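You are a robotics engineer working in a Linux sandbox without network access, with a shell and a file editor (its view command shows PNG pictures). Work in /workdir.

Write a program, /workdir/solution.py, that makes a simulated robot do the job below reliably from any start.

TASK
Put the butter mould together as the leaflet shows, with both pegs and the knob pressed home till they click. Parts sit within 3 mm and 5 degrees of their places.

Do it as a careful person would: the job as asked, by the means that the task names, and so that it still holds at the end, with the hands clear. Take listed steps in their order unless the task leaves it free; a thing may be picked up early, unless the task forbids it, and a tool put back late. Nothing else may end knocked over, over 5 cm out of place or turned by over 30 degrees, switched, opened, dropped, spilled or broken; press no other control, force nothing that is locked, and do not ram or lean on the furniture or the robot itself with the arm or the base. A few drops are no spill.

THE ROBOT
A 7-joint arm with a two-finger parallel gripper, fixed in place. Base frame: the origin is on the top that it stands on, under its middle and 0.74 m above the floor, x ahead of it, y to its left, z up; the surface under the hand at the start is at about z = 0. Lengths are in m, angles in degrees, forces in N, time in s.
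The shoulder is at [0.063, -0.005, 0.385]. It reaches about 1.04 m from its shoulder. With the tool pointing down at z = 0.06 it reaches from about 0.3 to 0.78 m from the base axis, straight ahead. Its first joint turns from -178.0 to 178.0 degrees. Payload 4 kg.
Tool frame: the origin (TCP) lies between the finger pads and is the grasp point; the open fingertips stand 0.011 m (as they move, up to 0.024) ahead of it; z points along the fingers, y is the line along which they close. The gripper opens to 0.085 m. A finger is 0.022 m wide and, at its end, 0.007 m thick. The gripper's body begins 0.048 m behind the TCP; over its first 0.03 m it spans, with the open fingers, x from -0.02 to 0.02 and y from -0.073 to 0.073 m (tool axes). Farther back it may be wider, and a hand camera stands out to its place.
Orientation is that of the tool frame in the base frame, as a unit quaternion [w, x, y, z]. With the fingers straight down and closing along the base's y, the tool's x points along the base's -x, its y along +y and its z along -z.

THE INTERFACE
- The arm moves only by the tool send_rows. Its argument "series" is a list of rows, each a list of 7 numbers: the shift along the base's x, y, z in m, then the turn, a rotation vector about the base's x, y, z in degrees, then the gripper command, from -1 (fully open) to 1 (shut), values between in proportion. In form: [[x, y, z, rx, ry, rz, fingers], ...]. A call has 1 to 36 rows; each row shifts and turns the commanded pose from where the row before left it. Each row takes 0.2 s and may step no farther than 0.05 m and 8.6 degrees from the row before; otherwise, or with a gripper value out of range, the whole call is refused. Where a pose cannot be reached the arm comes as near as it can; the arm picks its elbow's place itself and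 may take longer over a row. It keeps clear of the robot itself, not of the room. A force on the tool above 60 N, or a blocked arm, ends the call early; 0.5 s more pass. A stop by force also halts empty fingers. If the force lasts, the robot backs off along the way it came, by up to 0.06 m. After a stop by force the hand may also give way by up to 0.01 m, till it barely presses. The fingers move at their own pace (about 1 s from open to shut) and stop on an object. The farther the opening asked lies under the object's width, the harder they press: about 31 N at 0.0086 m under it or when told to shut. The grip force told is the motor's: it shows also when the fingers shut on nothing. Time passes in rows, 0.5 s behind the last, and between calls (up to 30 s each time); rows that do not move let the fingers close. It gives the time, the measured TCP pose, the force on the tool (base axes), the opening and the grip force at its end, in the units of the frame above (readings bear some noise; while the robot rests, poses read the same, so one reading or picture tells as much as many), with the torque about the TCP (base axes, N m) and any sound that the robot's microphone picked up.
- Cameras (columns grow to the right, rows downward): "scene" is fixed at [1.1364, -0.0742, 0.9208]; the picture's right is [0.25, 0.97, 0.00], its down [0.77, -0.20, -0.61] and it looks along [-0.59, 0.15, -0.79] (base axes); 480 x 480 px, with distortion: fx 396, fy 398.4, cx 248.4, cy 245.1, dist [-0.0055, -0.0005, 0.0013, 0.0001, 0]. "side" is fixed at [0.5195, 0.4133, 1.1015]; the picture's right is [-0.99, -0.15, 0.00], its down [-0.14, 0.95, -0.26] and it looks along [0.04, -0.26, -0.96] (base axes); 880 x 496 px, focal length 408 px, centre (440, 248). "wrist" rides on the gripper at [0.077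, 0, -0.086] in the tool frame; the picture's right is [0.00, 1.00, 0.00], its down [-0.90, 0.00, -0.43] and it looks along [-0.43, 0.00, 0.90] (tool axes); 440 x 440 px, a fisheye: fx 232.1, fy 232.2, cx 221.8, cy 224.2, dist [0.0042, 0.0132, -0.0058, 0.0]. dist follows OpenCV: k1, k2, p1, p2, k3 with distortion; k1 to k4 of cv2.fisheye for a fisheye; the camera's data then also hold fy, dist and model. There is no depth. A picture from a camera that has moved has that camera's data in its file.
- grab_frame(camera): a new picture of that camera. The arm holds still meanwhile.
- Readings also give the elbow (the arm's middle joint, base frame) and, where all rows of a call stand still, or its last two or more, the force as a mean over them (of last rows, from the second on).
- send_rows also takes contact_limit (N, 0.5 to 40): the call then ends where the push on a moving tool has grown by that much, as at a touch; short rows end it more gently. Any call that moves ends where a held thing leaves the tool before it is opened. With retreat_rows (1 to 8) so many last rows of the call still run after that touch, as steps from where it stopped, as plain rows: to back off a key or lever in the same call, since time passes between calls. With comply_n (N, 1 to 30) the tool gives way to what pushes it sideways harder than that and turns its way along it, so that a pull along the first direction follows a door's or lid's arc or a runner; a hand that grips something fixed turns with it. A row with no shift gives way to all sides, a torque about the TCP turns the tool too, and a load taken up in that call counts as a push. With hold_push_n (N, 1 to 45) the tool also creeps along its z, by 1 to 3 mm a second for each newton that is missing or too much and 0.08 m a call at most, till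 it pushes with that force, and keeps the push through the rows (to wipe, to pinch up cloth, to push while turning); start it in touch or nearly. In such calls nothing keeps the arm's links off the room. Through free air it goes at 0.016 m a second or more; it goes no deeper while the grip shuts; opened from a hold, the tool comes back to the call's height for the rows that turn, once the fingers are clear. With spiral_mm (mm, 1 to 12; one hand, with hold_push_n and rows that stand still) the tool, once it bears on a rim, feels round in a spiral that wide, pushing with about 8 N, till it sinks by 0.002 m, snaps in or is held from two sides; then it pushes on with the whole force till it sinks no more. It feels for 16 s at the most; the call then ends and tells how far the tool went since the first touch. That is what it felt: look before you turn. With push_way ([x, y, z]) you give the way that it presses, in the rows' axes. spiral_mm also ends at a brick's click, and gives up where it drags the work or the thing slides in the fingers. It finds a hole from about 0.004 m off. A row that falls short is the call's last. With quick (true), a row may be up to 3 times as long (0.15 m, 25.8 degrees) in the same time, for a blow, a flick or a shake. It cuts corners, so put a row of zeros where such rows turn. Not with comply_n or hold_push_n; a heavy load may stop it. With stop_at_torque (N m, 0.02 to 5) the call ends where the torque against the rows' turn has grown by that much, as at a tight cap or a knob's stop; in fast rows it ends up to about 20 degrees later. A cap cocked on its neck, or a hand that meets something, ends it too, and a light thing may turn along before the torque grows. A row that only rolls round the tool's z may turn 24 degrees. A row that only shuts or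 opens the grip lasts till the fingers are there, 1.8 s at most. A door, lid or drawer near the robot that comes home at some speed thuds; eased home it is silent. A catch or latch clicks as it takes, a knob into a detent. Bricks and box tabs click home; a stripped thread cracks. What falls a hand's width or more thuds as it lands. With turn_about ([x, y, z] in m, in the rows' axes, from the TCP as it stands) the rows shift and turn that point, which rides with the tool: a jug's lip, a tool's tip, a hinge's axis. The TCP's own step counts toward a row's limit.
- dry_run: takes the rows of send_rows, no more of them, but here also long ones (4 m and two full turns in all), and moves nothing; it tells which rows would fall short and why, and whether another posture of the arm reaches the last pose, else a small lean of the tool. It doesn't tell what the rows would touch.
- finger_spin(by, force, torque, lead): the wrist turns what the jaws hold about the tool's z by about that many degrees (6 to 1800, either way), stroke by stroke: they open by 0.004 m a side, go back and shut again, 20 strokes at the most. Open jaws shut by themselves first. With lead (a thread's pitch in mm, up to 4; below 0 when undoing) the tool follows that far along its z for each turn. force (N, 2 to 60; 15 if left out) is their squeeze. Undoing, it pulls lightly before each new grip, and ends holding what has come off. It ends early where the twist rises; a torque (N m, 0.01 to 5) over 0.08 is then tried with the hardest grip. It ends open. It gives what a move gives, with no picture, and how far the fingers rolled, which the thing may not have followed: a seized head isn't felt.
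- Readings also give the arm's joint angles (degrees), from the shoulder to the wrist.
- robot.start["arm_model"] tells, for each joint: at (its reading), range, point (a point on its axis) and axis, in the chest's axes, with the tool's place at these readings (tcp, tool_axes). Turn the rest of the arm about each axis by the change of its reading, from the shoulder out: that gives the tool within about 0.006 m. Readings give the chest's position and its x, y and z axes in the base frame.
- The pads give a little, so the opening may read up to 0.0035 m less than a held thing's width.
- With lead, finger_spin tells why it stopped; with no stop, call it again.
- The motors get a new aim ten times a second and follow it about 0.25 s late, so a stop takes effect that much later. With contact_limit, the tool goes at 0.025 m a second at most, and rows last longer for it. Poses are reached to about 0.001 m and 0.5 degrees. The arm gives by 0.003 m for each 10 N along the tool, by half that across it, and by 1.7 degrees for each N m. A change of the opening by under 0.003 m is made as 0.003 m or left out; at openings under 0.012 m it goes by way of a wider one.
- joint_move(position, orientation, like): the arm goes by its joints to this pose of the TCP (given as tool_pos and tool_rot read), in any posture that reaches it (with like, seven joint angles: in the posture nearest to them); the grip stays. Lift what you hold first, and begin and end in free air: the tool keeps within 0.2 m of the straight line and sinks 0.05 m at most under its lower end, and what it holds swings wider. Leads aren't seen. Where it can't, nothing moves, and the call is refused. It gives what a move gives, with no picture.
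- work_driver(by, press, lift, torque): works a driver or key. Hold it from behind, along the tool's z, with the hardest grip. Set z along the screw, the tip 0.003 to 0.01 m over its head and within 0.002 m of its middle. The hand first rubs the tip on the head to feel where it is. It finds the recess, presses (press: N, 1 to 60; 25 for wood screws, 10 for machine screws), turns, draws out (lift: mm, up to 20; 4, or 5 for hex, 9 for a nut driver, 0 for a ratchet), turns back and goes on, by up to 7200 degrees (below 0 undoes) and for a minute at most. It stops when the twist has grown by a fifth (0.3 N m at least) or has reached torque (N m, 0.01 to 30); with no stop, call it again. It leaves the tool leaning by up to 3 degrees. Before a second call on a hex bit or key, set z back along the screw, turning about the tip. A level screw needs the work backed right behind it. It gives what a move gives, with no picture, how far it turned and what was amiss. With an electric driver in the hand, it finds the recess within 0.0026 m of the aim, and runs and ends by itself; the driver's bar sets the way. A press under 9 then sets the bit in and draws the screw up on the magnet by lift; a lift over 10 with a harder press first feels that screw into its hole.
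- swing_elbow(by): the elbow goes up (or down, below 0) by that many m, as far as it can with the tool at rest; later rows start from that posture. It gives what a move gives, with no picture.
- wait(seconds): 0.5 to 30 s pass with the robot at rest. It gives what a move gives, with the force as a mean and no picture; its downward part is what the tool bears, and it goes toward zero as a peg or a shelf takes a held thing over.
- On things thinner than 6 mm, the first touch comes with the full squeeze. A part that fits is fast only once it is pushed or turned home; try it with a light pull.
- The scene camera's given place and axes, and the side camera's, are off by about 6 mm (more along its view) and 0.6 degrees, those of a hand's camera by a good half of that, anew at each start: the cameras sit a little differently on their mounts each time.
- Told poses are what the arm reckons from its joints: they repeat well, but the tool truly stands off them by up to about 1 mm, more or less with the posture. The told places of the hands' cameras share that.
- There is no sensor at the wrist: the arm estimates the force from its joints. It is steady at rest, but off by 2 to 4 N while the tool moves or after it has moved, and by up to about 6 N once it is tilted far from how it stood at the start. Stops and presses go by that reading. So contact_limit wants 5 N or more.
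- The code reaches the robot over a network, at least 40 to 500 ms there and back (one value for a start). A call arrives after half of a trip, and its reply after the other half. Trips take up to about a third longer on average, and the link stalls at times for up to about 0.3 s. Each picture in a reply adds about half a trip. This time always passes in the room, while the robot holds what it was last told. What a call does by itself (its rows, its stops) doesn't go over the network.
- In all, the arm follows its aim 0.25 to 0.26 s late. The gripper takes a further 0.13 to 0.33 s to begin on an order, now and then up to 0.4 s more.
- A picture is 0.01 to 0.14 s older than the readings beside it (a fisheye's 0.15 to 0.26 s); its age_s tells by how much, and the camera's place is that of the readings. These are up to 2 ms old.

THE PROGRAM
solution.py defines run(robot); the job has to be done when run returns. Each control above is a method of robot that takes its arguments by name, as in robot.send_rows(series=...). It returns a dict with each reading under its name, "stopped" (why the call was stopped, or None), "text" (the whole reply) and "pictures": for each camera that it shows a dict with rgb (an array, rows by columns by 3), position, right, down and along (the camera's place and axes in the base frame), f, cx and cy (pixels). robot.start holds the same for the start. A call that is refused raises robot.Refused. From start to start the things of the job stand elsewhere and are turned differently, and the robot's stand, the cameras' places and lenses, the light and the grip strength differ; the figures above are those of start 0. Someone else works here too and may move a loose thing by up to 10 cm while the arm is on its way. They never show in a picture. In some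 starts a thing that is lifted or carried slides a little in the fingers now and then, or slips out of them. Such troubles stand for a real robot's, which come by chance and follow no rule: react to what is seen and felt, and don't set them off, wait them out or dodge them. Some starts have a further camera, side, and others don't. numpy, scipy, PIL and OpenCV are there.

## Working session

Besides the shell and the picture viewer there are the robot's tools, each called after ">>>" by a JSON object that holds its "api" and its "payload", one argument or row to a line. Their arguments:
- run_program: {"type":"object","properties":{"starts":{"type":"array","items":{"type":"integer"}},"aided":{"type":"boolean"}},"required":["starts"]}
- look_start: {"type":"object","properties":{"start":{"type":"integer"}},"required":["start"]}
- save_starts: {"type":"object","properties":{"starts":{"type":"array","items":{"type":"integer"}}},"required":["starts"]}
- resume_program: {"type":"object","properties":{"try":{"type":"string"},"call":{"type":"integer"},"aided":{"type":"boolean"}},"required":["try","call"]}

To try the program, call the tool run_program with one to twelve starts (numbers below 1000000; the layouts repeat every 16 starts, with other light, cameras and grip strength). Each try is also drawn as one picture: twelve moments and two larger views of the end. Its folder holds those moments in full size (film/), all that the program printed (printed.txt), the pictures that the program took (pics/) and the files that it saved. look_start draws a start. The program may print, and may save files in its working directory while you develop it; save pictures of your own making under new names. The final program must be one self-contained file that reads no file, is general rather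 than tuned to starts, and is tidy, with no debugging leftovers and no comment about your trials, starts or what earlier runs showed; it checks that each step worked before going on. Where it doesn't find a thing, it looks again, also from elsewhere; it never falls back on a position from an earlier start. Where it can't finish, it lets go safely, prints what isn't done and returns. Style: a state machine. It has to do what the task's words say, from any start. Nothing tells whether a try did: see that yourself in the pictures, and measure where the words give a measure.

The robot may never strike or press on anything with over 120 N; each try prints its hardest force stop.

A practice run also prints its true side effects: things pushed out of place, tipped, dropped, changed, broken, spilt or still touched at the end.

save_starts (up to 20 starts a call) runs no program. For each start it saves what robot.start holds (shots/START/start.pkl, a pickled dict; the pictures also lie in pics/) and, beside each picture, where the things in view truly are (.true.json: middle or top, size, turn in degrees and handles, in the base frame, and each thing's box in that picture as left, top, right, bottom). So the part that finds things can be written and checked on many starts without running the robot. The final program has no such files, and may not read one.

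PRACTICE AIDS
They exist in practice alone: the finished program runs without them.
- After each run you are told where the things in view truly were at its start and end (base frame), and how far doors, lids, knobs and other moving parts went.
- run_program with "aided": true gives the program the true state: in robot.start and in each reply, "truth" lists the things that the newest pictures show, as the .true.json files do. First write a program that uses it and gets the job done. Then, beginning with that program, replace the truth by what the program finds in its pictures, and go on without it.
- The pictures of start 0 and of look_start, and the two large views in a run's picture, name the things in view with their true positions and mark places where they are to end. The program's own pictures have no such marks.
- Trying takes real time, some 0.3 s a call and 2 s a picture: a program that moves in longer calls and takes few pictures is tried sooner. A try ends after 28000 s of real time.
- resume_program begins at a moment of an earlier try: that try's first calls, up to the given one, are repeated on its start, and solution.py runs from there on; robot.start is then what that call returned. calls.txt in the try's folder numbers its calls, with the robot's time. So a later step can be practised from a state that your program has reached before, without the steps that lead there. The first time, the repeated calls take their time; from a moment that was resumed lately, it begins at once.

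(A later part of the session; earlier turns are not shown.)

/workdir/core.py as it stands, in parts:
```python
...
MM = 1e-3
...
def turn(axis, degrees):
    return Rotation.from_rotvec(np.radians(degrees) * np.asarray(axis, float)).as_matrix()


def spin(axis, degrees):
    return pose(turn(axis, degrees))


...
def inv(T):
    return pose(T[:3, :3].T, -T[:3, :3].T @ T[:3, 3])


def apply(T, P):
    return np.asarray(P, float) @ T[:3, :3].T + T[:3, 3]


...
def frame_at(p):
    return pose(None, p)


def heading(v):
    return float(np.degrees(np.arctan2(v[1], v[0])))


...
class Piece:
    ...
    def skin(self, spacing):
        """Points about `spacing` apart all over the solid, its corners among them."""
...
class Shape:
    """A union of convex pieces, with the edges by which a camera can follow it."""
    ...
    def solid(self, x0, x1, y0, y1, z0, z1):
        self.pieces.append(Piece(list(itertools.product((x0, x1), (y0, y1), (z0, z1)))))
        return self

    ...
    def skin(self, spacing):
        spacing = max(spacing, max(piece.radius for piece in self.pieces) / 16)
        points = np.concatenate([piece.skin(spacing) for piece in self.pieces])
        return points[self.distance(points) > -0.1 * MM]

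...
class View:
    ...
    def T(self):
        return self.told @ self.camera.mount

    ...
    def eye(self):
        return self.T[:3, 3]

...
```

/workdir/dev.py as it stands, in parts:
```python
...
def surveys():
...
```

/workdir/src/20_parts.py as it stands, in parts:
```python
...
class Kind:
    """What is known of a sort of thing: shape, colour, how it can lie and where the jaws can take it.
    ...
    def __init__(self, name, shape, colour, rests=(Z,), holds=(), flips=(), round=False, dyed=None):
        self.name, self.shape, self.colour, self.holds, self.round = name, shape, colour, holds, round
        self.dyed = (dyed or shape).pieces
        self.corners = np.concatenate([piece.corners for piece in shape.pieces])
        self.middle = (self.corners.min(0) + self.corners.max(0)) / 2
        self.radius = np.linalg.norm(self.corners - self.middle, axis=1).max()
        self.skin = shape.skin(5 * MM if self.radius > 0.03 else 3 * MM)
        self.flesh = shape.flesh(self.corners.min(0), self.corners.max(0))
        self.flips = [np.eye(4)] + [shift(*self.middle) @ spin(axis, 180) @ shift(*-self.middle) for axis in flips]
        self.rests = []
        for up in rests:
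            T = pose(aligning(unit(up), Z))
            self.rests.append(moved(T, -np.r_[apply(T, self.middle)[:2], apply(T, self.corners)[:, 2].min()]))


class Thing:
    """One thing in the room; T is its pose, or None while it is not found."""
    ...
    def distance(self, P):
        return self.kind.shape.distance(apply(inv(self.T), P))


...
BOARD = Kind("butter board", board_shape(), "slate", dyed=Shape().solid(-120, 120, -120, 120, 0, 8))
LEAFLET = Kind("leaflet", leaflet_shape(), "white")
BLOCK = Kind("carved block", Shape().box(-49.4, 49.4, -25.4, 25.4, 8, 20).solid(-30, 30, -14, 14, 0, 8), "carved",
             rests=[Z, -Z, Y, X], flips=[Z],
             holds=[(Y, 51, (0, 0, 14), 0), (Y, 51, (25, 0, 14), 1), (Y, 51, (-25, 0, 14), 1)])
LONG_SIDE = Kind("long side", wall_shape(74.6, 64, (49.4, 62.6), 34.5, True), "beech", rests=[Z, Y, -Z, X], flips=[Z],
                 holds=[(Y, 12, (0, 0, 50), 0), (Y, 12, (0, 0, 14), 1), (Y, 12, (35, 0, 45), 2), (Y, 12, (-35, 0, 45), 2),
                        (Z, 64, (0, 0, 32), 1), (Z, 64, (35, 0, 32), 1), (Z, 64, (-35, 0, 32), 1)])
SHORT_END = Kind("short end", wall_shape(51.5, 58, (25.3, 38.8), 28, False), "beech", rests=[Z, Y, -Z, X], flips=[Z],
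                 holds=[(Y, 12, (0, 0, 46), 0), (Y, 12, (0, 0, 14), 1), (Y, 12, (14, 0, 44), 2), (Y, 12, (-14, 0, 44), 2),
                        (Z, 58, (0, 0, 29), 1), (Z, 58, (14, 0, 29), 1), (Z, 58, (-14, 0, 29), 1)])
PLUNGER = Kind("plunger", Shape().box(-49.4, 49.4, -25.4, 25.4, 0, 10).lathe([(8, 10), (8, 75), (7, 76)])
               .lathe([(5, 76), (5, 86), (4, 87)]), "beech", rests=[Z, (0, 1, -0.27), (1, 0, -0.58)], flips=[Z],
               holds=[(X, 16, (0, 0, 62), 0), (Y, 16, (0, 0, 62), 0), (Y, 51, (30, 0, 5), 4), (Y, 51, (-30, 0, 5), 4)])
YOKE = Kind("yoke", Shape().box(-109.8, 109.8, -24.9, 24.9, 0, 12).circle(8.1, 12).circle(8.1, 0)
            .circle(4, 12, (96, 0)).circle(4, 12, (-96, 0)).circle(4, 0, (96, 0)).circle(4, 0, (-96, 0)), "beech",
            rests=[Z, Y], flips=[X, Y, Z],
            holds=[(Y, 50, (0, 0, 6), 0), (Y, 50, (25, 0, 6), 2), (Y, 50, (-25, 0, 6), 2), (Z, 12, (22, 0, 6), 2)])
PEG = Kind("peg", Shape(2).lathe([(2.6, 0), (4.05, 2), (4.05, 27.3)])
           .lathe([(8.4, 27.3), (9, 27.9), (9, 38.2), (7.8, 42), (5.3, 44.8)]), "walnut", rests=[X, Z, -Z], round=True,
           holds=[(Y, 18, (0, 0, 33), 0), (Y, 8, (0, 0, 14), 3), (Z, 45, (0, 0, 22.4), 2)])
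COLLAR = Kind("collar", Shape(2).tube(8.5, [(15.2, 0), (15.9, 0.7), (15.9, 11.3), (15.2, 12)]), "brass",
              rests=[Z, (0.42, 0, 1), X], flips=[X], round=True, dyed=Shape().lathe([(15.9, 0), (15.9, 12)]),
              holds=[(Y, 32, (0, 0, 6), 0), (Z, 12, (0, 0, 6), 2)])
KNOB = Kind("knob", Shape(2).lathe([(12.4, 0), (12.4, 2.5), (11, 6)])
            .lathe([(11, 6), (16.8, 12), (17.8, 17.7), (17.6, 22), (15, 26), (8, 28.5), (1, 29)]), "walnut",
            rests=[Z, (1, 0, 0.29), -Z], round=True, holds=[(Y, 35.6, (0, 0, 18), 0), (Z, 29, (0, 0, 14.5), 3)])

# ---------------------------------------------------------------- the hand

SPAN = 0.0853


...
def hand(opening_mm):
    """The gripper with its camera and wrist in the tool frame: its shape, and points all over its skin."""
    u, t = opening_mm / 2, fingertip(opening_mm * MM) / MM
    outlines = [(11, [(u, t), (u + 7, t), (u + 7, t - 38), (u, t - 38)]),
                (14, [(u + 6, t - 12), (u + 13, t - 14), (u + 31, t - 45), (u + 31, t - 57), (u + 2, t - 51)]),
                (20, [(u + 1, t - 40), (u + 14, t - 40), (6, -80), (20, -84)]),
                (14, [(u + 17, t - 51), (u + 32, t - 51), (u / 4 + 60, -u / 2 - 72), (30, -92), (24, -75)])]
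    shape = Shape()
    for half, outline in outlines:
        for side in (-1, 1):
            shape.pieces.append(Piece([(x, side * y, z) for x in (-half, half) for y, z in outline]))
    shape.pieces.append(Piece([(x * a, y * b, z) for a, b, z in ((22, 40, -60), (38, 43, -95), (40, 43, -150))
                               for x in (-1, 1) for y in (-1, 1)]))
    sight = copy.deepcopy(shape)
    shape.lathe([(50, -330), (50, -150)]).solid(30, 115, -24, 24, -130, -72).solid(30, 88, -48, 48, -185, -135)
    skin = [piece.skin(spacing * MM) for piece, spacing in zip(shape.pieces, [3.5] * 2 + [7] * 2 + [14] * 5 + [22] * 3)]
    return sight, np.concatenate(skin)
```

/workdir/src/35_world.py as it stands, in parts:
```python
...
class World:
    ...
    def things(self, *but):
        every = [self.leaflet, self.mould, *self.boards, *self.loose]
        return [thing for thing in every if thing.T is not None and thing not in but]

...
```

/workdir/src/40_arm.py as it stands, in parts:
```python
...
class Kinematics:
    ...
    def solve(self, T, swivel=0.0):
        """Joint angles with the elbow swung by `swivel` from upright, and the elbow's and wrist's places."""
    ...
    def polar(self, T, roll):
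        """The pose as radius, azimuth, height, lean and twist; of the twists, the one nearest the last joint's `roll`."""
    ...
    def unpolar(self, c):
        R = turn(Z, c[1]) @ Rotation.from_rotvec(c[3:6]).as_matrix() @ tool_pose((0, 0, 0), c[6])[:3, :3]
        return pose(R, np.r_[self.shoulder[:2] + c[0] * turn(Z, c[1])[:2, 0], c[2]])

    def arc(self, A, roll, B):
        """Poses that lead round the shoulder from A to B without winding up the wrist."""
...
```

```bash
cd /workdir; cat src/35_world.py; cat src/40_arm.py
```

```text
# ---------------------------------------------------------------- what is where

def best_views(views, p, count):
    """The views that see the point best: from near and from above."""
    ray = [view.eye - p for view in views]
    merit = [r[2] / np.linalg.norm(r) ** 2 * view.sees(view.project(p)) for view, r in zip(views, ray)]
    return [views[k] for k in np.argsort(merit)[::-1][:count] if merit[k] > 0.35 * max(merit)]


def canonical(kind, T):
    """The same pose of a round thing, turned about its axis till its x points as far down as it can."""
    if not kind.round:
        return T
    return T @ spin(Z, heading(-T[2, :2]) if abs(T[2, 2]) < 0.999 else -heading(T[:3, 0]))


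class World:
    """The table and the things on it."""

    LOW, HIGH = np.array([-0.2, -0.8]), np.array([1.05, 0.85])

    def __init__(self):
        self.mould, self.leaflet = Thing(BASE), Thing(LEAFLET)
        self.boards = [Thing(BOARD), Thing(RACK)]
        kinds = [YOKE, LONG_SIDE, LONG_SIDE, SHORT_END, SHORT_END, PLUNGER, BLOCK, KNOB, COLLAR, PEG, PEG]
        self.loose = [Thing(kind) for kind in kinds]
        self.edges, self.rim = None, np.zeros((0, 2))

    def things(self, *but):
        every = [self.leaflet, self.mould, *self.boards, *self.loose]
        return [thing for thing in every if thing.T is not None and thing not in but]

    def near(self, p, reach, *but):
        return [thing for thing in self.things(*but) if np.linalg.norm(thing.middle - p) < reach + thing.kind.radius]

    def learn_table(self, chart):
        green = chart.layer([view.colours["table"] for view in chart.views], 0) > 0.7
        green = ndimage.binary_opening(green, iterations=2)
        labels, _ = ndimage.label(green)
        sizes = np.bincount(labels[green])
        self.widen_table(chart.grid[green & (sizes > 0.05 * sizes.max())[labels]])

    def widen_table(self, points):
        hull = ConvexHull(np.r_[self.rim, points[:, :2]])
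        self.edges, self.rim = hull.equations, hull.points[hull.vertices]

    def screen(self, view):
        """Takes the leaflet's drawings out of a view, and tones down the floor beyond the table."""
        if self.leaflet.T is not None:
            view.clear &= ~view.silhouette(LEAFLET.shape.pieces, self.leaflet.T, 4)
        t = np.linspace(0, 1, 25)[:, None]
        rim = np.concatenate([a + t * (b - a) for a, b in zip(self.rim, np.roll(self.rim, -1, axis=0))])
        top = np.zeros(view.clear.shape, np.uint8)
        cv2.fillPoly(top, [np.rint(view.project(np.c_[rim, np.zeros(len(rim))])).astype(np.int32)], 1)
        beyond = ndimage.distance_transform_edt(top == 0) * view.eye[2] / view.focal[0]
        for name in ("walnut", "carved"):
            view.colours[name] *= np.interp(beyond, (7 * MM, 16 * MM), (1, 0.3)).astype(np.float32)
        return view

    def chart(self, views, p=None, reach=0.0):
        """A chart of the whole table, or of a patch round p."""
        low, high = self.rim.min(0) - 0.1, self.rim.max(0) + 0.1
        if p is not None:
            low, high = np.maximum(low, p[:2] - reach), np.minimum(high, p[:2] + reach)
        return Chart(views, low, high)

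    def inland(self, P):
        """How far the points lie inside the table's edge."""
        return -(P[..., :2] @ self.edges[:, :2].T + self.edges[:, 2]).max(-1)

    def clashes(self, kind, T, others):
        for other in others:
            if bool(other.kind.holds) == bool(kind.holds) or "slate" not in (kind.colour, other.kind.colour):
                theirs = kind.shape.distance(apply(inv(T) @ other.T, other.kind.flesh))
                if np.mean(other.distance(apply(T, kind.flesh)) < 0) > 0.2 or np.mean(theirs < 0) > 0.2:
                    return True
        return False

    def stands(self, kind, T, others):
        """Whether something bears a thing at this pose."""
        P = apply(T, kind.skin)
        lowest = P[:, 2].min()
        borne = lowest < 22 * MM or any(other.distance(P).min() < 7 * MM for other in others)
        return lowest > -7 * MM and borne

    def judge(self, kind, T, views, reaches, leeway=1.0, but=()):
        """Fits a thing of this kind from T; gives how well it then explains the pictures, and the pose."""
        middle = apply(T, kind.middle)
        others = self.near(middle, kind.radius + 0.08, *but)
        views = best_views(views, middle, 3)
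        lean = 0.1 if not kind.holds else 8 if kind.round else 0.06 / kind.radius
        sigma = leeway * spread(3, 3, 1.5 if kind.holds else 0.1, lean, lean, 4)
        hiding = [other for other in others if other.kind.colour != "slate" or not kind.round or abs(T[2, 2]) > 0.9]
        T, support = fit(kind.shape, T, views, hiding, frame_at(middle), sigma, reaches)
        if not support or self.clashes(kind, T, others) or not self.stands(kind, T, others):
            return 0.0, T
        return support + colour_match(kind, T, views, others), canonical(kind, T)

    def search(self, thing, chart, anyhow=False):
        """Looks for the thing all over the chart; `anyhow` allows for its having been dropped."""
        kind, thing.T = thing.kind, None
        rests = range(len(kind.rests) if anyhow or kind.round else 1)
        levels = [0.0] + [8 * MM] * bool(kind.holds) + [20 * MM, 32 * MM] * anyhow
        images = [unexplained(view, kind, self.things()) for view in chart.views]
        allowed = self.inland(chart.grid) > (-0.025 if kind.round else 0.012)
        proposals = [(score, T, 0.1 * rest ** 0.5) for rest, level in itertools.product(rests, levels)
                     for score, T in chart.propose(kind, rest, level, images, allowed, 8)]
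        proposals.sort(key=lambda proposal: proposal[2] - proposal[0])
        reaches = (24, 24, 16, 12, 8, 6) if kind is LEAFLET else (7, 6, 5, 4, 3, 3)
        judged = [(*self.judge(kind, T, chart.views, reaches), odd) for _, T, odd in proposals[:32 if anyhow else 16]]
        score, T, _ = max(judged, key=lambda entry: entry[0] - entry[2], default=(0.0, None, 0))
        if score > (0.95 if kind.holds else 0.6):
            thing.T = T
        return score

    def find_boards(self, chart):
        for board in self.boards:
            if board.T is None:
                self.search(board, chart)
            if board.T is not None:
                self.widen_table(apply(board.T, board.kind.corners))
        board = self.boards[0]
        if board.T is not None:
            def holder_seen(T):
                spot = apply(T, PEG_HOLDER.pieces[0].centre)
                views = best_views(chart.views, spot, 3)
                return fit(PEG_HOLDER, T, views, [], frame_at(spot), spread(1, 1, 0.3, 0.1, 0.1, 0.5), (4, 3, 3))[1]
            board.T = max((board.T @ spin(Z, yaw) for yaw in (0, 90, 180, 270)), key=holder_seen)
# ---------------------------------------------------------------- the arm

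def tool_pose(p, yaw, pitch=0.0):
    """Fingers down, the camera looking toward heading `yaw`; `pitch` swings the fingers that way."""
    return pose(turn(Z, yaw) @ turn(Y, 180 - pitch), p)


class Kinematics:
    """Shoulder-elbow-wrist model of the arm, good enough to choose postures."""

    def __init__(self, start):
        model = start["arm_model"]
        points = np.array(model["point"]) + start["chest position"]
        self.shoulder = np.r_[points[0, :2], points[1, 2]]
        self.upper = np.linalg.norm(points[3] - points[1])
        self.fore = np.linalg.norm(points[5] - points[3])
        self.hand = np.linalg.norm(np.array(model["tcp"]) - model["point"][5])
        self.range = np.array(model["range"], float)

    def solve(self, T, swivel=0.0):
        """Joint angles with the elbow swung by `swivel` from upright, and the elbow's and wrist's places."""
        wrist = T[:3, 3] - self.hand * T[:3, 2]
        span = np.linalg.norm(wrist - self.shoulder)
        bend = (span ** 2 - self.upper ** 2 - self.fore ** 2) / (2 * self.upper * self.fore)
        if abs(bend) >= 1:
            return None
        line = (wrist - self.shoulder) / span
        normal = turn(line, swivel) @ unit(np.cross(Z, line))
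        lift = np.arccos((self.upper ** 2 + span ** 2 - self.fore ** 2) / (2 * self.upper * span))
        up = turn(normal, -np.degrees(lift)) @ line
        R = np.c_[np.cross(normal, up), normal, up]
        q4 = np.degrees(np.arccos(bend))
        q1, q2, q3 = self.euler(R)
        q5, q6, q7 = self.euler((R @ turn(Y, q4)).T @ T[:3, :3] @ np.diag([-1.0, -1, 1]))
        return np.array([q1, q2, -q3, q4, -q5, q6, -q7]), self.shoulder + self.upper * up, wrist

    @staticmethod
    def euler(R):
        return np.degrees([np.arctan2(R[1, 2], R[0, 2]), np.arccos(np.clip(R[2, 2], -1, 1)),
                           np.arctan2(R[2, 1], -R[2, 0])])

    def posture(self, T):
        """(strain, joint angles) of the easiest posture for this tool pose; strain is inf where there is none."""
        best = (np.inf, None)
        for swivel in (0, 15, -15, 30, -30):
            found = self.solve(T, swivel)
            if found is None:
                break
            q = found[0]
            room = np.minimum(q - self.range[:, 0], self.range[:, 1] - q)
            slack = np.r_[room - (10, 5, 10, 3, 25, 6, 8), q[3] - 22, q[5] - 14]
            if slack.min() > 0:
                easy = np.array([15, 15, 15, 6, 40, 12, 20, 25, 20])
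                strain = (np.clip(1 - slack / easy, 0, 1) ** 2).sum() + (swivel / 30) ** 2
                if strain < best[0]:
                    best = (strain, q)
                if strain < 0.25:
                    break
        return best

    def polar(self, T, roll):
        """The pose as radius, azimuth, height, lean and twist; of the twists, the one nearest the last joint's `roll`."""
        offset = T[:3, 3] - self.shoulder
        azimuth = heading(offset)
        R = turn(Z, -azimuth) @ T[:3, :3]
        lean = aligning(-Z, R[:, 2])
        twist = heading(-lean.T @ R[:, 0])
        return np.r_[np.hypot(*offset[:2]), azimuth, T[2, 3], rotvec(lean), roll + 180 + wrap(twist - roll - 180)]

    def unpolar(self, c):
        R = turn(Z, c[1]) @ Rotation.from_rotvec(c[3:6]).as_matrix() @ tool_pose((0, 0, 0), c[6])[:3, :3]
        return pose(R, np.r_[self.shoulder[:2] + c[0] * turn(Z, c[1])[:2, 0], c[2]])

    def arc(self, A, roll, B):
        """Poses that lead round the shoulder from A to B without winding up the wrist."""
        q = self.posture(B)[1]
        a, b = self.polar(A, roll), self.polar(B, roll if q is None else q[6])
        d = b - a
        length = np.linalg.norm([d[0], np.radians(d[1]) * max(a[0], b[0]), d[2]])
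        turning = abs(d[1]) + abs(d[6]) + np.degrees(np.linalg.norm(d[3:6]))
        n = int(max(length / 0.025, turning / 6)) + 1
        return [self.unpolar(a + d * k / n) for k in range(1, n + 1)]


class Arm:
    """Moves the robot and keeps track of the pose that it was last told."""

    def __init__(self, robot):
        self.robot = robot
        self.kinematics = Kinematics(robot.start)
        self.reading = robot.start
        self.aim = self.measured
        self.grip = -1.0

    @property
    def measured(self):
        w, x, y, z = self.reading["tool_rot"]
        return pose(Rotation.from_quat([x, y, z, w]).as_matrix(), self.reading["tool_pos"])

    @property
    def width(self):
        return self.reading["gripper_width"]

    @property
    def roll(self):
        return self.reading["joint angles"][6]

    def arrived(self, T):
        off = pose_step(inv(T) @ self.measured)
        return np.linalg.norm(off[:3]) < 2.5 * MM and np.degrees(np.linalg.norm(off[3:])) < 2

    def follow(self, poses, **options):
        """Runs through the poses, one to a row; tells whether the last was reached."""
        for first in range(0, len(poses), 36):
            series = []
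            for T in poses[first:first + 36]:
                step = np.r_[T[:3, 3] - self.aim[:3, 3], np.degrees(rotvec(T[:3, :3] @ self.aim[:3, :3].T))]
                series.append([*map(float, step), self.grip])
                self.aim = T
            self.reading = self.robot.send_rows(series=series, **options)
            if self.reading["stopped"] or not self.arrived(self.aim):
                self.aim = self.measured
                return False
        return True

    def line(self, T, pace=0.025, **options):
        d = np.r_[T[:3, 3] - self.aim[:3, 3], rotvec(T[:3, :3] @ self.aim[:3, :3].T)]
        n = int(max(np.linalg.norm(d[:3]) / pace, np.degrees(np.linalg.norm(d[3:])) / 6)) + 1
        steps = [step_pose(d * k / n) for k in range(1, n + 1)]
        return self.follow([pose(S[:3, :3] @ self.aim[:3, :3], self.aim[:3, 3] + S[:3, 3]) for S in steps], **options)

    def swing(self, T):
        """Goes to T by the joints, into an easy posture."""
        q = self.kinematics.posture(T)[1]
        if q is None:
            return False
        x, y, z, w = map(float, Rotation.from_matrix(T[:3, :3]).as_quat())
        try:
            self.reading = self.robot.joint_move(position=T[:3, 3].tolist(), orientation=[w, x, y, z], like=q.tolist())
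        except self.robot.Refused:
            return False
        self.aim = T if self.arrived(T) else self.measured
        return self.aim is T

    def jaws(self, opening):
        self.grip = float(np.clip(1 - 2 * opening / SPAN, -1, 1))
        self.reading = self.robot.send_rows(series=[[0, 0, 0, 0, 0, 0, self.grip]])
```

```bash
cd /workdir; cat dev.py; cat t3.py; cat rt3.sh; tail -60 solution.py
```

```text
import pickle,glob,re,numpy as np
def surveys():
    out={}
    for f in sorted(glob.glob('/workdir/runs/01[012]_start*/survey.pkl')):
        n=int(re.search(r'start(\d+)',f).group(1)); s,o=pickle.load(open(f,'rb'))
        tr=[]
        for t in [s['truth']]+[x[4] for x in o]:
            for th in (t['things'] if isinstance(t,dict) else t or []):
                if not any(u['name']==th['name'] and np.linalg.norm(np.array(u['centre'])-th['centre'])<.005 for u in tr): tr.append(th)
        out[n%16]=(s,o,tr)
    return out
from core import *
NAMES={'butter mould base':BASE,'long side':LONG_SIDE,'short end':SHORT_END,'carved block':BLOCK,'plunger':PLUNGER,'yoke':YOKE,'stop collar':COLLAR,'yoke peg':PEG,'plunger knob':KNOB,'leaflet':LEAFLET,'slotted board':RACK,'butter board':BOARD}
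def true_pose(t):
    k=NAMES[t['name']]; R=turn(Z,t['yaw'])
    mid=k.middle if k is not RACK else np.array([0,0,.009])
    return pose(R,np.array(t['centre'])-R@mid)
def draw(v,items,sc=3,colour=(0,0,255)):
    im=cv2.resize(np.clip(v.image[...,::-1],0,255).astype(np.uint8),None,fx=sc,fy=sc,interpolation=cv2.INTER_CUBIC)
    for th in items:
        if th.T is None: continue
        l,n=visible_contour(v,th.kind.shape,th.T,[o for o in items if o is not th and o.T is not None])
        for p in (v.project(apply(th.T,l))+.5)*sc-.5: cv2.circle(im,(int(p[0]*16),int(p[1]*16)),11,colour,-1,cv2.LINE_AA,4)
    return im
def survey_views(o,cam):
    V=[View(x[1],cam,x[2],x[3]) for x in o if x[0]!='scene']; cam.learn_colour(V); return V
from dev import *
import tools,time,sys
S=surveys(); ims=[]
def err(th,tr):
    if th.T is None: return 'NONE'
    c=[t for t in tr if NAMES[t['name']] is th.kind]; m=th.middle
    t=min(c,key=lambda t:np.linalg.norm(np.array(t['centre'])-m)); e=(m-t['centre'])*1e3
    if th.kind is RACK: e[2]+=5
    a=angle(th.T[:3,2],Z)-t['tilt'] if th.kind.round else wrap(heading(th.T[:3,0])-t['yaw'],180 if len(th.kind.flips)>1 else 360)
    return '%.0f,%.0f'%(np.linalg.norm(e),a)
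for k in map(int,sys.argv[1:]):
    t0=time.time()
    cam=Camera(); V=survey_views(S[k][1],cam); tr=S[k][2]
    W=World(); C=Chart(V,W.LOW,W.HIGH,.006); W.learn_table(C); out=[]
    s=W.search(W.leaflet,C); out.append((W.leaflet,s))
    for v in V: W.screen(v)
    C=W.chart(V)
    s=W.search(W.mould,C); W.mould.T=calibrate(cam,BASE.shape,W.mould.T,V); out.append((W.mould,s))
    C=W.chart(V)
    W.find_boards(C); out+=[(b,0) for b in W.boards]
    for th in W.loose: out.append((th,W.search(th,C)))
    print(k,'%.0fs'%(time.time()-t0),(pose_step(cam.mount)[:3]*1e3).round(0),' '.join('%s %.2f(%s)'%(th.kind.name[:3],s,err(th,tr)) for th,s in out if th.T is None or 0<s<1.2 or max(abs(float(x)) for x in err(th,tr).split(','))>8),flush=True)
    pickle.dump(([th.T for th in [W.leaflet,W.mould]+W.boards+W.loose],W.edges,cam.mount),open('v/world%d.pkl'%k,'wb'))
    cv2.imwrite('v/w%d.jpg'%k,np.hstack([draw(V[i],W.things(),2)[:520] for i in (1,3)]))
export OMP_NUM_THREADS=1; (python t3.py 0 1 2 3 4 5 6 7 > v/o1.txt 2>&1 & python t3.py 8 9 10 11 12 13 14 15 > v/o2.txt 2>&1; wait); cat v/o1.txt v/o2.txt
    @property
    def roll(self):
        return self.reading["joint angles"][6]

    def arrived(self, T):
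        off = pose_step(inv(T) @ self.measured)
        return np.linalg.norm(off[:3]) < 2.5 * MM and np.degrees(np.linalg.norm(off[3:])) < 2

    def follow(self, poses, **options):
        """Runs through the poses, one to a row; tells whether the last was reached."""
        for first in range(0, len(poses), 36):
            series = []
            for T in poses[first:first + 36]:
                step = np.r_[T[:3, 3] - self.aim[:3, 3], np.degrees(rotvec(T[:3, :3] @ self.aim[:3, :3].T))]
                series.append([*map(float, step), self.grip])
                self.aim = T
            self.reading = self.robot.send_rows(series=series, **options)
            if self.reading["stopped"] or not self.arrived(self.aim):
                self.aim = self.measured
                return False
        return True

    def line(self, T, pace=0.025, **options):
        d = np.r_[T[:3, 3] - self.aim[:3, 3], rotvec(T[:3, :3] @ self.aim[:3, :3].T)]
        n = int(max(np.linalg.norm(d[:3]) / pace, np.degrees(np.linalg.norm(d[3:])) / 6)) + 1
        steps = [step_pose(d * k / n) for k in range(1, n + 1)]
        return self.follow([pose(S[:3, :3] @ self.aim[:3, :3], self.aim[:3, 3] + S[:3, 3]) for S in steps], **options)

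    def swing(self, T):
        """Goes to T by the joints, into an easy posture."""
        q = self.kinematics.posture(T)[1]
        if q is None:
            return False
        x, y, z, w = map(float, Rotation.from_matrix(T[:3, :3]).as_quat())
        try:
            self.reading = self.robot.joint_move(position=T[:3, 3].tolist(), orientation=[w, x, y, z], like=q.tolist())
        except self.robot.Refused:
            return False
        self.aim = T if self.arrived(T) else self.measured
        return self.aim is T

    def jaws(self, opening):
        self.grip = float(np.clip(1 - 2 * opening / SPAN, -1, 1))
        self.reading = self.robot.send_rows(series=[[0, 0, 0, 0, 0, 0, self.grip]])
import pickle
def run(robot):
    A=Arm(robot); K=A.kinematics; out=[]
    np.set_printoptions(precision=3,suppress=True,linewidth=200)
    def shot(name,cam='wrist'):
        r=robot.grab_frame(camera=cam); out.append((name,r['pictures'][cam],A.measured,A.width,r.get('truth')))
    T=A.aim.copy(); T[2,3]=0.40; A.line(T)
    first=True
    for r,az in ((.52,-25),(.56,-5),(.45,15),(.38,40),(.36,65),(.36,90)):
        T=K.unpolar(np.r_[r,az,.37 if first else .33,0,0,0,180])
        ok=A.swing(T) if first else A.follow(K.arc(A.aim,A.roll,T))
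        first=False
        print(ok,A.reading['time_s'],A.reading['joint angles'],K.posture(T)[1].round(0))
        shot('s%d'%az)
    shot('scene','scene')
    pickle.dump((robot.start,out),open('survey.pkl','wb'))
```

View /workdir/start0/pics/000_scene.png

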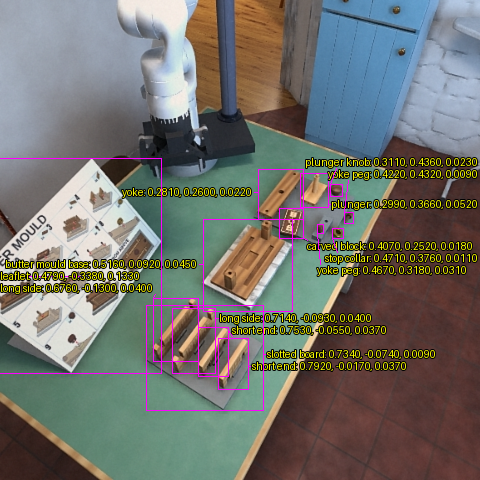

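View /workdir/v/w1.jpg

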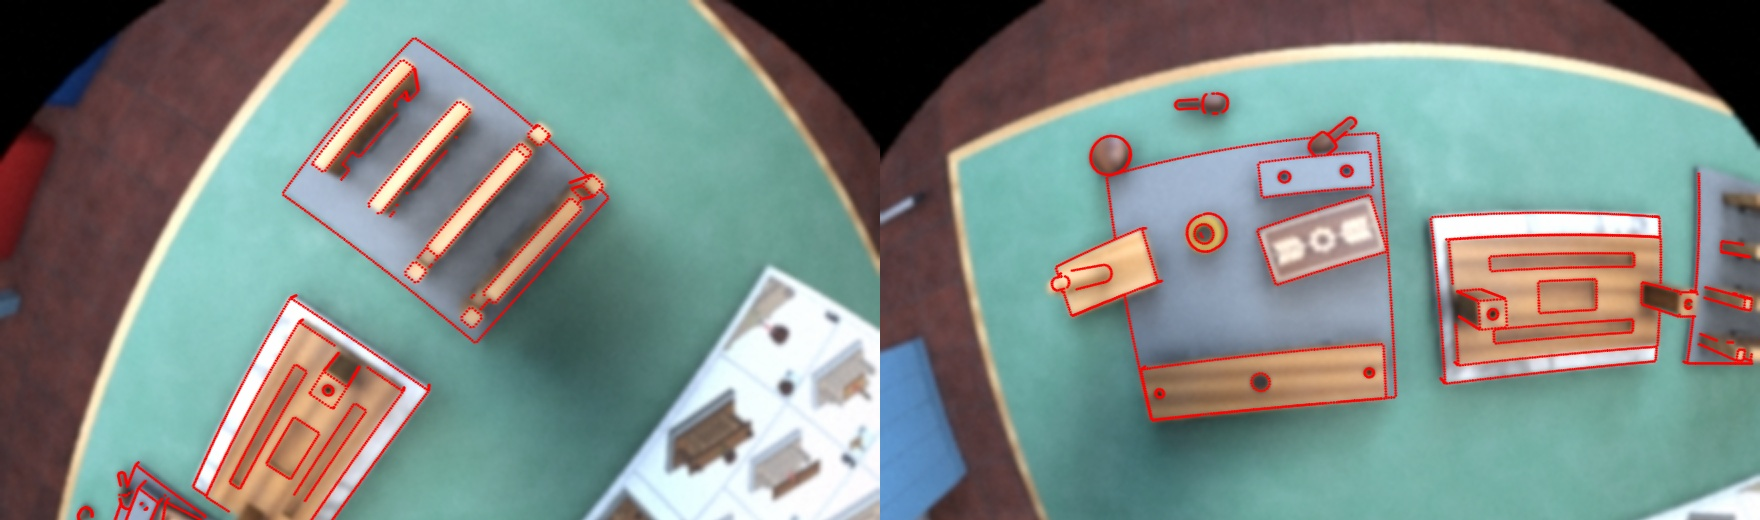

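```bash
cd /workdir; cat > t5.py <<'E'
from dev import *
S=surveys()
for k in (0,1,15):
    print(k)
    for t in S[k][2]: print('  ',{a:b for a,b in t.items() if a not in('box',)})
E
python t5.py | cut -c1-260; ls runs; ls runs/012*/ | head -30
```

```text
0
   {'name': 'butter mould base', 'centre': [0.516, 0.092, 0.045], 'size': [0.24, 0.15, 0.09], 'yaw': 135.0, 'tilt': 0, 'foot_top_z': [0.0, 0.09]}
   {'name': 'long side', 'centre': [0.676, -0.13, 0.04], 'size': [0.15, 0.012, 0.064], 'yaw': 134.0, 'tilt': 0, 'foot_top_z': [0.008, 0.072]}
   {'name': 'short end', 'centre': [0.753, -0.055, 0.037], 'size': [0.104, 0.012, 0.058], 'yaw': 134.0, 'tilt': 0, 'foot_top_z': [0.008, 0.066]}
   {'name': 'long side', 'centre': [0.714, -0.093, 0.04], 'size': [0.15, 0.012, 0.064], 'yaw': 134.0, 'tilt': 0, 'foot_top_z': [0.008, 0.072]}
   {'name': 'short end', 'centre': [0.792, -0.017, 0.037], 'size': [0.104, 0.012, 0.058], 'yaw': 134.0, 'tilt': 0, 'foot_top_z': [0.008, 0.066]}
   {'name': 'carved block', 'centre': [0.407, 0.252, 0.018], 'size': [0.099, 0.051, 0.02], 'yaw': -30.0, 'tilt': 0, 'foot_top_z': [0.008, 0.028]}
   {'name': 'plunger', 'centre': [0.299, 0.366, 0.052], 'size': [0.099, 0.051, 0.087], 'yaw': 135.0, 'tilt': 0, 'foot_top_z': [0.008, 0.095]}
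   {'name': 'yoke', 'centre': [0.281, 0.26, 0.022], 'size': [0.22, 0.05, 0.012], 'yaw': 135.0, 'tilt': 0, 'foot_top_z': [0.016, 0.028]}
   {'name': 'stop collar', 'centre': [0.471, 0.376, 0.011], 'size': [0.032, 0.032, 0.012], 'yaw': -61.0, 'tilt': 21, 'foot_top_z': [-0.002, 0.024]}
   {'name': 'yoke peg', 'centre': [0.467, 0.318, 0.031], 'size': [0.018, 0.018, 0.045], 'yaw': 135.0, 'tilt': 0, 'foot_top_z': [0.008, 0.053]}
   {'name': 'yoke peg', 'centre': [0.422, 0.432, 0.009], 'size': [0.018, 0.018, 0.045], 'yaw': -47.0, 'tilt': 90, 'foot_top_z': [0.0, 0.018]}
   {'name': 'plunger knob', 'centre': [0.311, 0.436, 0.023], 'size': [0.036, 0.036, 0.029], 'yaw': -40.0, 'tilt': 0, 'foot_top_z': [0.008, 0.037]}
   {'name': 'leaflet', 'centre': [0.479, -0.338, 0.133], 'size': [0.42, 0.193, 0.265], 'yaw': 143.0, 'tilt': 0, 'foot_top_z': [0.0, 0.265]}
   {'name': 'slotted board', 'centre': [0.734, -0.074, 0.009], 'size': [0.18, 0.22, 0.018], 'yaw': 134.0, 'tilt': 0, 'foot_top_z': [0.0, 0.018]}
   {'name': 'butter board', 'centre': [0.343, 0.322, 0.013], 'size': [0.24, 0.24, 0.026], 'yaw': 135.0, 'tilt': 0, 'foot_top_z': [0.0, 0.026]}
1
   {'name': 'butter mould base', 'centre': [0.524, 0.105, 0.045], 'size': [0.24, 0.15, 0.09], 'yaw': 138.0, 'tilt': 0, 'foot_top_z': [0.0, 0.09]}
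   {'name': 'long side', 'centre': [0.684, -0.12, 0.04], 'size': [0.15, 0.012, 0.064], 'yaw': 135.0, 'tilt': 0, 'foot_top_z': [0.008, 0.072]}
   {'name': 'short end', 'centre': [0.761, -0.044, 0.037], 'size': [0.104, 0.012, 0.058], 'yaw': 135.0, 'tilt': 0, 'foot_top_z': [0.008, 0.066]}
   {'name': 'long side', 'centre': [0.722, -0.082, 0.04], 'size': [0.15, 0.012, 0.064], 'yaw': 135.0, 'tilt': 0, 'foot_top_z': [0.008, 0.072]}
   {'name': 'short end', 'centre': [0.799, -0.006, 0.037], 'size': [0.104, 0.012, 0.058], 'yaw': 135.0, 'tilt': 0, 'foot_top_z': [0.008, 0.066]}
   {'name': 'carved block', 'centre': [0.41, 0.296, 0.018], 'size': [0.099, 0.051, 0.02], 'yaw': 147.0, 'tilt': 0, 'foot_top_z': [0.008, 0.028]}
   {'name': 'plunger', 'centre': [0.267, 0.439, 0.05], 'size': [0.099, 0.051, 0.087], 'yaw': -37.0, 'tilt': 8, 'foot_top_z': [0.0, 0.1]}
   {'name': 'yoke', 'centre': [0.281, 0.26, 0.022], 'size': [0.22, 0.05, 0.012], 'yaw': 135.0, 'tilt': 0, 'foot_top_z': [0.016, 0.028]}
   {'name': 'stop collar', 'centre': [0.354, 0.378, 0.014], 'size': [0.032, 0.032, 0.012], 'yaw': -114.0, 'tilt': 0, 'foot_top_z': [0.008, 0.02]}
   {'name': 'yoke peg', 'centre': [0.443, 0.458, 0.009], 'size': [0.018, 0.018, 0.045], 'yaw': -146.0, 'tilt': 90, 'foot_top_z': [-0.004, 0.022]}
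   {'name': 'yoke peg', 'centre': [0.485, 0.347, 0.017], 'size': [0.018, 0.018, 0.045], 'yaw': -2.0, 'tilt': 90, 'foot_top_z': [0.008, 0.026]}
   {'name': 'plunger knob', 'centre': [0.362, 0.495, 0.015], 'size': [0.036, 0.036, 0.029], 'yaw': -65.0, 'tilt': 0, 'foot_top_z': [0.0, 0.029]}
   {'name': 'slotted board', 'centre': [0.741, -0.063, 0.009], 'size': [0.18, 0.22, 0.018], 'yaw': 135.0, 'tilt': 0, 'foot_top_z': [0.0, 0.018]}
   {'name': 'leaflet', 'centre': [0.444, -0.339, 0.133], 'size': [0.42, 0.193, 0.265], 'yaw': 145.0, 'tilt': 0, 'foot_top_z': [0.0, 0.265]}
   {'name': 'butter board', 'centre': [0.343, 0.322, 0.013], 'size': [0.24, 0.24, 0.026], 'yaw': 135.0, 'tilt': 0, 'foot_top_z': [0.0, 0.026]}
15
   {'name': 'butter mould base', 'centre': [0.42, 0.132, 0.045], 'size': [0.24, 0.15, 0.09], 'yaw': -134.0, 'tilt': 0, 'foot_top_z': [0.0, 0.09]}
   {'name': 'long side', 'centre': [0.599, -0.165, 0.04], 'size': [0.15, 0.012, 0.064], 'yaw': 140.0, 'tilt': 0, 'foot_top_z': [0.008, 0.072]}
   {'name': 'short end', 'centre': [0.668, -0.082, 0.037], 'size': [0.104, 0.012, 0.058], 'yaw': 140.0, 'tilt': 0, 'foot_top_z': [0.008, 0.066]}
   {'name': 'long side', 'centre': [0.634, -0.124, 0.04], 'size': [0.15, 0.012, 0.064], 'yaw': 140.0, 'tilt': 0, 'foot_top_z': [0.008, 0.072]}
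   {'name': 'short end', 'centre': [0.703, -0.041, 0.037], 'size': [0.104, 0.012, 0.058], 'yaw': 140.0, 'tilt': 0, 'foot_top_z': [0.008, 0.066]}
   {'name': 'carved block', 'centre': [0.287, 0.238, 0.018], 'size': [0.099, 0.051, 0.02], 'yaw': 133.0, 'tilt': 0, 'foot_top_z': [0.008, 0.028]}
   {'name': 'plunger', 'centre': [0.156, 0.468, 0.044], 'size': [0.099, 0.051, 0.087], 'yaw': 29.0, 'tilt': 0, 'foot_top_z': [0.0, 0.087]}
   {'name': 'yoke', 'centre': [0.18, 0.223, 0.022], 'size': [0.22, 0.05, 0.012], 'yaw': 133.0, 'tilt': 0, 'foot_top_z': [0.016, 0.028]}
   {'name': 'stop collar', 'centre': [0.336, 0.356, 0.014], 'size': [0.032, 0.032, 0.012], 'yaw': 41.0, 'tilt': 0, 'foot_top_z': [0.008, 0.02]}
   {'name': 'yoke peg', 'centre': [0.218, 0.291, 0.017], 'size': [0.018, 0.018, 0.045], 'yaw': 132.0, 'tilt': 90, 'foot_top_z': [0.008, 0.026]}
   {'name': 'yoke peg', 'centre': [0.258, 0.332, 0.017], 'size': [0.018, 0.018, 0.045], 'yaw': 20.0, 'tilt': 90, 'foot_top_z': [0.008, 0.026]}
   {'name': 'plunger knob', 'centre': [0.239, 0.479, 0.018], 'size': [0.036, 0.036, 0.029], 'yaw': 41.0, 'tilt': 90, 'foot_top_z': [-0.003, 0.039]}
   {'name': 'butter board', 'centre': [0.244, 0.283, 0.013], 'size': [0.24, 0.24, 0.026], 'yaw': 133.0, 'tilt': 0, 'foot_top_z': [0.0, 0.026]}
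   {'name': 'leaflet', 'centre': [0.346, -0.375, 0.133], 'size': [0.42, 0.193, 0.265], 'yaw': 124.0, 'tilt': 0, 'foot_top_z': [0.0, 0.265]}
   {'name': 'slotted board', 'centre': [0.651, -0.103, 0.009], 'size': [0.18, 0.22, 0.018], 'yaw': 140.0, 'tilt': 0, 'foot_top_z': [0.0, 0.018]}
002_start5
003_start0
004_start0
005_start0
006_start0
006_start15
008_start3
009_start3
010_start0
011_start17
011_start18
011_start19
011_start20
011_start21
011_start22
011_start23
011_start24
012_start25
012_start26
012_start27
012_start28
012_start29
012_start30
012_start31
runs/012_start25/:
calls.txt
film
film.png
pics
printed.txt
solution.py
survey.pkl

runs/012_start26/:
calls.txt
film
film.png
pics
printed.txt
solution.py
survey.pkl

runs/012_start27/:
calls.txt
film
film.png
pics
printed.txt
solution.py
survey.pkl

runs/012_start28/:
calls.txt
film
```

```bash
cd /workdir; python - <<'E'
import re
p='src/20_parts.py'; s=open(p).read()
s=s.replace('''        self.rests = []
''','''        turns = range(0, 360, 15) if round else [0]
        self.symmetries = np.array([flip @ spin(Z, degrees) for flip in self.flips for degrees in turns])
        self.rests = []
''')
s=s.replace('''LEAFLET = Kind(''','''STAND = Kind("robot's stand", Shape().solid(-100, 135, -140, 210, 0, 90).solid(-85, -15, 115, 185, 0, 900), "slate")
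LEAFLET = Kind(''')
s=s.replace('''

# ---------------------------------------------------------------- the hand
''','''

class Step:
    """A step of the leaflet: a part, its place on the base (mm, degrees) and how far it slides down to it (mm).

    A part that `clicks` is pressed home with the fingertips, so it may be let go that many mm early.
    """

    def __init__(self, kind, place, depth, yaw=0, clicks=()):
        self.kind, self.depth, self.clicks = kind, depth * MM, np.array(clicks) * MM
        self.T = frame_at(np.array(place) * MM) @ spin(Z, yaw)


STEPS = [Step(BLOCK, (0, 0, 24), 8),
         Step(LONG_SIDE, (0, -32, 26), 18), Step(LONG_SIDE, (0, 32, 26), 18),
         Step(SHORT_END, (-56, 0, 32), 58, yaw=90), Step(SHORT_END, (56, 0, 32), 58, yaw=90),
         Step(PLUNGER, (0, 0, 44), 46),
         Step(YOKE, (0, 0, 90), 41),
         Step(PEG, (-96, 0, 74.7), 27.3, clicks=(0, 4, 8, 11, 14)), Step(PEG, (96, 0, 74.7), 27.3, clicks=(0, 4, 8, 11, 14)),
         Step(COLLAR, (0, 0, 102), 29),
         Step(KNOB, (0, 0, 120), 11, clicks=(0,))]


# ---------------------------------------------------------------- the hand
''')
s=s.replace('''"""The gripper with its camera and wrist in the tool frame: its shape, and points all over its skin."""''','''"""The gripper in the tool frame: its shape, points all over it, its camera and wrist, and each point's berth."""''')
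s=s.replace('''    return sight, np.concatenate(skin)''','''    berth = np.repeat([0] * 2 + [1] * 2 + [3] * 4 + [6] + [10] * 3, [len(points) for points in skin]) * MM
    return sight, np.concatenate(skin), berth''')
open(p,'w').write(s)

p='src/35_world.py'; s=open(p).read()
s=s.replace('''        self.edges, self.rim = None''','''        self.stand = Thing(STAND, np.eye(4))
        self.edges, self.rim = None''')
s=s.replace('''    def learn_table(self''','''    def gaps(self, P, *but, reach=0.04):
        """Each point's distance, up to `reach`, from the table and the things on it."""
        flat = P.reshape(-1, 3)
        gap = np.minimum(flat[:, 2], reach)
        low, high = flat.min(0), flat.max(0)
        for thing in self.things(*but) + [self.stand]:
            berth = 0.02 if thing is self.leaflet else 0.0
            corners = apply(thing.T, thing.kind.corners)
            if (corners.min(0) < high + reach + berth).all() and (corners.max(0) > low - reach - berth).all():
                local = apply(inv(thing.T), flat)
                near = np.flatnonzero((np.abs(local - thing.kind.middle) < thing.kind.half + reach + berth).all(1))
                gap[near] = np.minimum(gap[near], thing.kind.shape.distance(local[near]) - berth)
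        return gap.reshape(P.shape[:-1])

    def learn_table(self''')
open(p,'w').write(s)
p='src/20_parts.py'; s=open(p).read()
s=s.replace('''        self.radius = np.linalg.norm(self.corners - self.middle, axis=1).max()
        self.skin''','''        self.half = self.corners.max(0) - self.middle
        self.radius = np.linalg.norm(self.corners - self.middle, axis=1).max()
        self.skin''')
open(p,'w').write(s)

p='src/40_arm.py'; s=open(p).read()
a=s.index('    def solve(self'); b=s.index('    def polar(self')
s=s[:a]+'''    def solve(self, T):
        """Joint angles with the elbow upright, and the elbow's and wrist's places; None where out of reach."""
        wrist = T[:3, 3] - self.hand * T[:3, 2]
        span = np.linalg.norm(wrist - self.shoulder)
        bend = (span ** 2 - self.upper ** 2 - self.fore ** 2) / (2 * self.upper * self.fore)
        if abs(bend) >= 1:
            return None
        line = (wrist - self.shoulder) / span
        lift = np.arccos((self.upper ** 2 + span ** 2 - self.fore ** 2) / (2 * self.upper * span))
        q1, q2, q4 = heading(line), np.degrees(np.arccos(line[2]) - lift), np.degrees(np.arccos(bend))
        facing = turn(Z, q1)
        R = (facing @ turn(Y, q2 + q4)).T @ T[:3, :3] @ np.diag([-1.0, -1, 1])
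        q5, q6, q7 = heading(R[:, 2]), np.degrees(np.arccos(np.clip(R[2, 2], -1, 1))), heading((-R[2, 0], R[2, 1]))
        elbow = self.shoulder + self.upper * facing @ (np.sin(np.radians(q2)), 0, np.cos(np.radians(q2)))
        return np.array([q1, q2, 0, q4, -q5, q6, -q7]), elbow, wrist

    def strain(self, T):
        """How near the joints come to their limits at this tool pose; inf where it is not to be reached."""
        found = self.solve(T)
        if found is None:
            return np.inf
        q = found[0]
        room = np.minimum(q - self.range[:, 0], self.range[:, 1] - q)
        slack = np.r_[room - (70, 5, 10, 3, 25, 6, 12), q[3] - 22, q[5] - 14]
        easy = np.array([15, 15, 15, 6, 40, 12, 20, 25, 20])
        return (np.clip(1 - slack / easy, 0, 1) ** 2).sum() if slack.min() > 0 else np.inf

'''+s[b:]
a=s.index('    def arc(self'); b=s.index('class Arm')
s=s[:a]+'''    def arc(self, a, b):
        """Poses, a row apart, that lead round the shoulder from one polar pose to another."""
        d = b - a
        length = np.linalg.norm([d[0], np.radians(d[1]) * max(a[0], b[0]), d[2]])
        turning = abs(d[1] + d[6]) + np.degrees(np.linalg.norm(d[3:6]) + np.radians(abs(d[1])) * np.linalg.norm(a[3:6]))
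        n = int(max(length / 0.03, turning / 7, abs(d[6]) / 7)) + 1
        return [self.unpolar(a + d * k / n) for k in range(1, n + 1)]


'''+s[b:]
open(p,'w').write(s)
E
python - <<'E'
import pickle,numpy as np
s,o=pickle.load(open('/workdir/runs/010_start0/survey.pkl','rb'))
print(s['arm_model']['range']); print(s.keys()); print(s['text'][:1500])
E
sed -n '/^class Arm/,$p' src/40_arm.py
```

```text
[[-175.0, 175.0], [-126.0, 126.0], [-175.0, 175.0], [2.0, 145.0], [-175.0, 175.0], [-117.0, 117.0], [-175.0, 175.0]]
dict_keys(['stopped', 'text', 'time_s', 'tool_pos', 'tool_rot', 'contact_force', 'torque', 'gripper_width', 'grasp_force', 'joint angles', 'elbow', 'chest position', 'chest axes', 'truth', 'pictures', 'arm_model'])
time_s: 0.0
tool_pos: [0.4659, -0.0518, 0.3449]
tool_rot: [0.0, -0.001, 1.0, 0.0]
contact_force: [0.0, 0.0, 0.0]
torque: [0.0, 0.0, 0.0]
gripper_width: 0.0852
grasp_force: 0.2
joint angles: [29.7, 21.7, 51.4, 99.0, -18.1, 68.0, -153.4]
elbow: [0.2031, 0.0731, 0.7739]
chest position: [0.0001, -0.0, 0.3846]
chest axes: [[1.0, 0.0, 0.0], [0.0, 1.0, 0.0], [0.0, 0.0, 1.0]]
class Arm:
    """Moves the robot and keeps track of the pose that it was last told."""

    def __init__(self, robot):
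        self.robot = robot
        self.kinematics = Kinematics(robot.start)
        self.reading = robot.start
        self.aim = self.measured
        self.grip = -1.0

    @property
    def measured(self):
        w, x, y, z = self.reading["tool_rot"]
        return pose(Rotation.from_quat([x, y, z, w]).as_matrix(), self.reading["tool_pos"])

    @property
    def width(self):
        return self.reading["gripper_width"]

    @property
    def roll(self):
        return self.reading["joint angles"][6]

    def arrived(self, T):
        off = pose_step(inv(T) @ self.measured)
        return np.linalg.norm(off[:3]) < 2.5 * MM and np.degrees(np.linalg.norm(off[3:])) < 2

    def follow(self, poses, **options):
        """Runs through the poses, one to a row; tells whether the last was reached."""
        for first in range(0, len(poses), 36):
            series = []
            for T in poses[first:first + 36]:
                step = np.r_[T[:3, 3] - self.aim[:3, 3], np.degrees(rotvec(T[:3, :3] @ self.aim[:3, :3].T))]
                series.append([*map(float, step), self.grip])
                self.aim = T
            self.reading = self.robot.send_rows(series=series, **options)
            if self.reading["stopped"] or not self.arrived(self.aim):
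                self.aim = self.measured
                return False
        return True

    def line(self, T, pace=0.025, **options):
        d = np.r_[T[:3, 3] - self.aim[:3, 3], rotvec(T[:3, :3] @ self.aim[:3, :3].T)]
        n = int(max(np.linalg.norm(d[:3]) / pace, np.degrees(np.linalg.norm(d[3:])) / 6)) + 1
        steps = [step_pose(d * k / n) for k in range(1, n + 1)]
        return self.follow([pose(S[:3, :3] @ self.aim[:3, :3], self.aim[:3, 3] + S[:3, 3]) for S in steps], **options)

    def swing(self, T):
        """Goes to T by the joints, into an easy posture."""
        q = self.kinematics.posture(T)[1]
        if q is None:
            return False
        x, y, z, w = map(float, Rotation.from_matrix(T[:3, :3]).as_quat())
        try:
            self.reading = self.robot.joint_move(position=T[:3, 3].tolist(), orientation=[w, x, y, z], like=q.tolist())
        except self.robot.Refused:
            return False
        self.aim = T if self.arrived(T) else self.measured
        return self.aim is T

    def jaws(self, opening):
        self.grip = float(np.clip(1 - 2 * opening / SPAN, -1, 1))
        self.reading = self.robot.send_rows(series=[[0, 0, 0, 0, 0, 0, self.grip]])
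```

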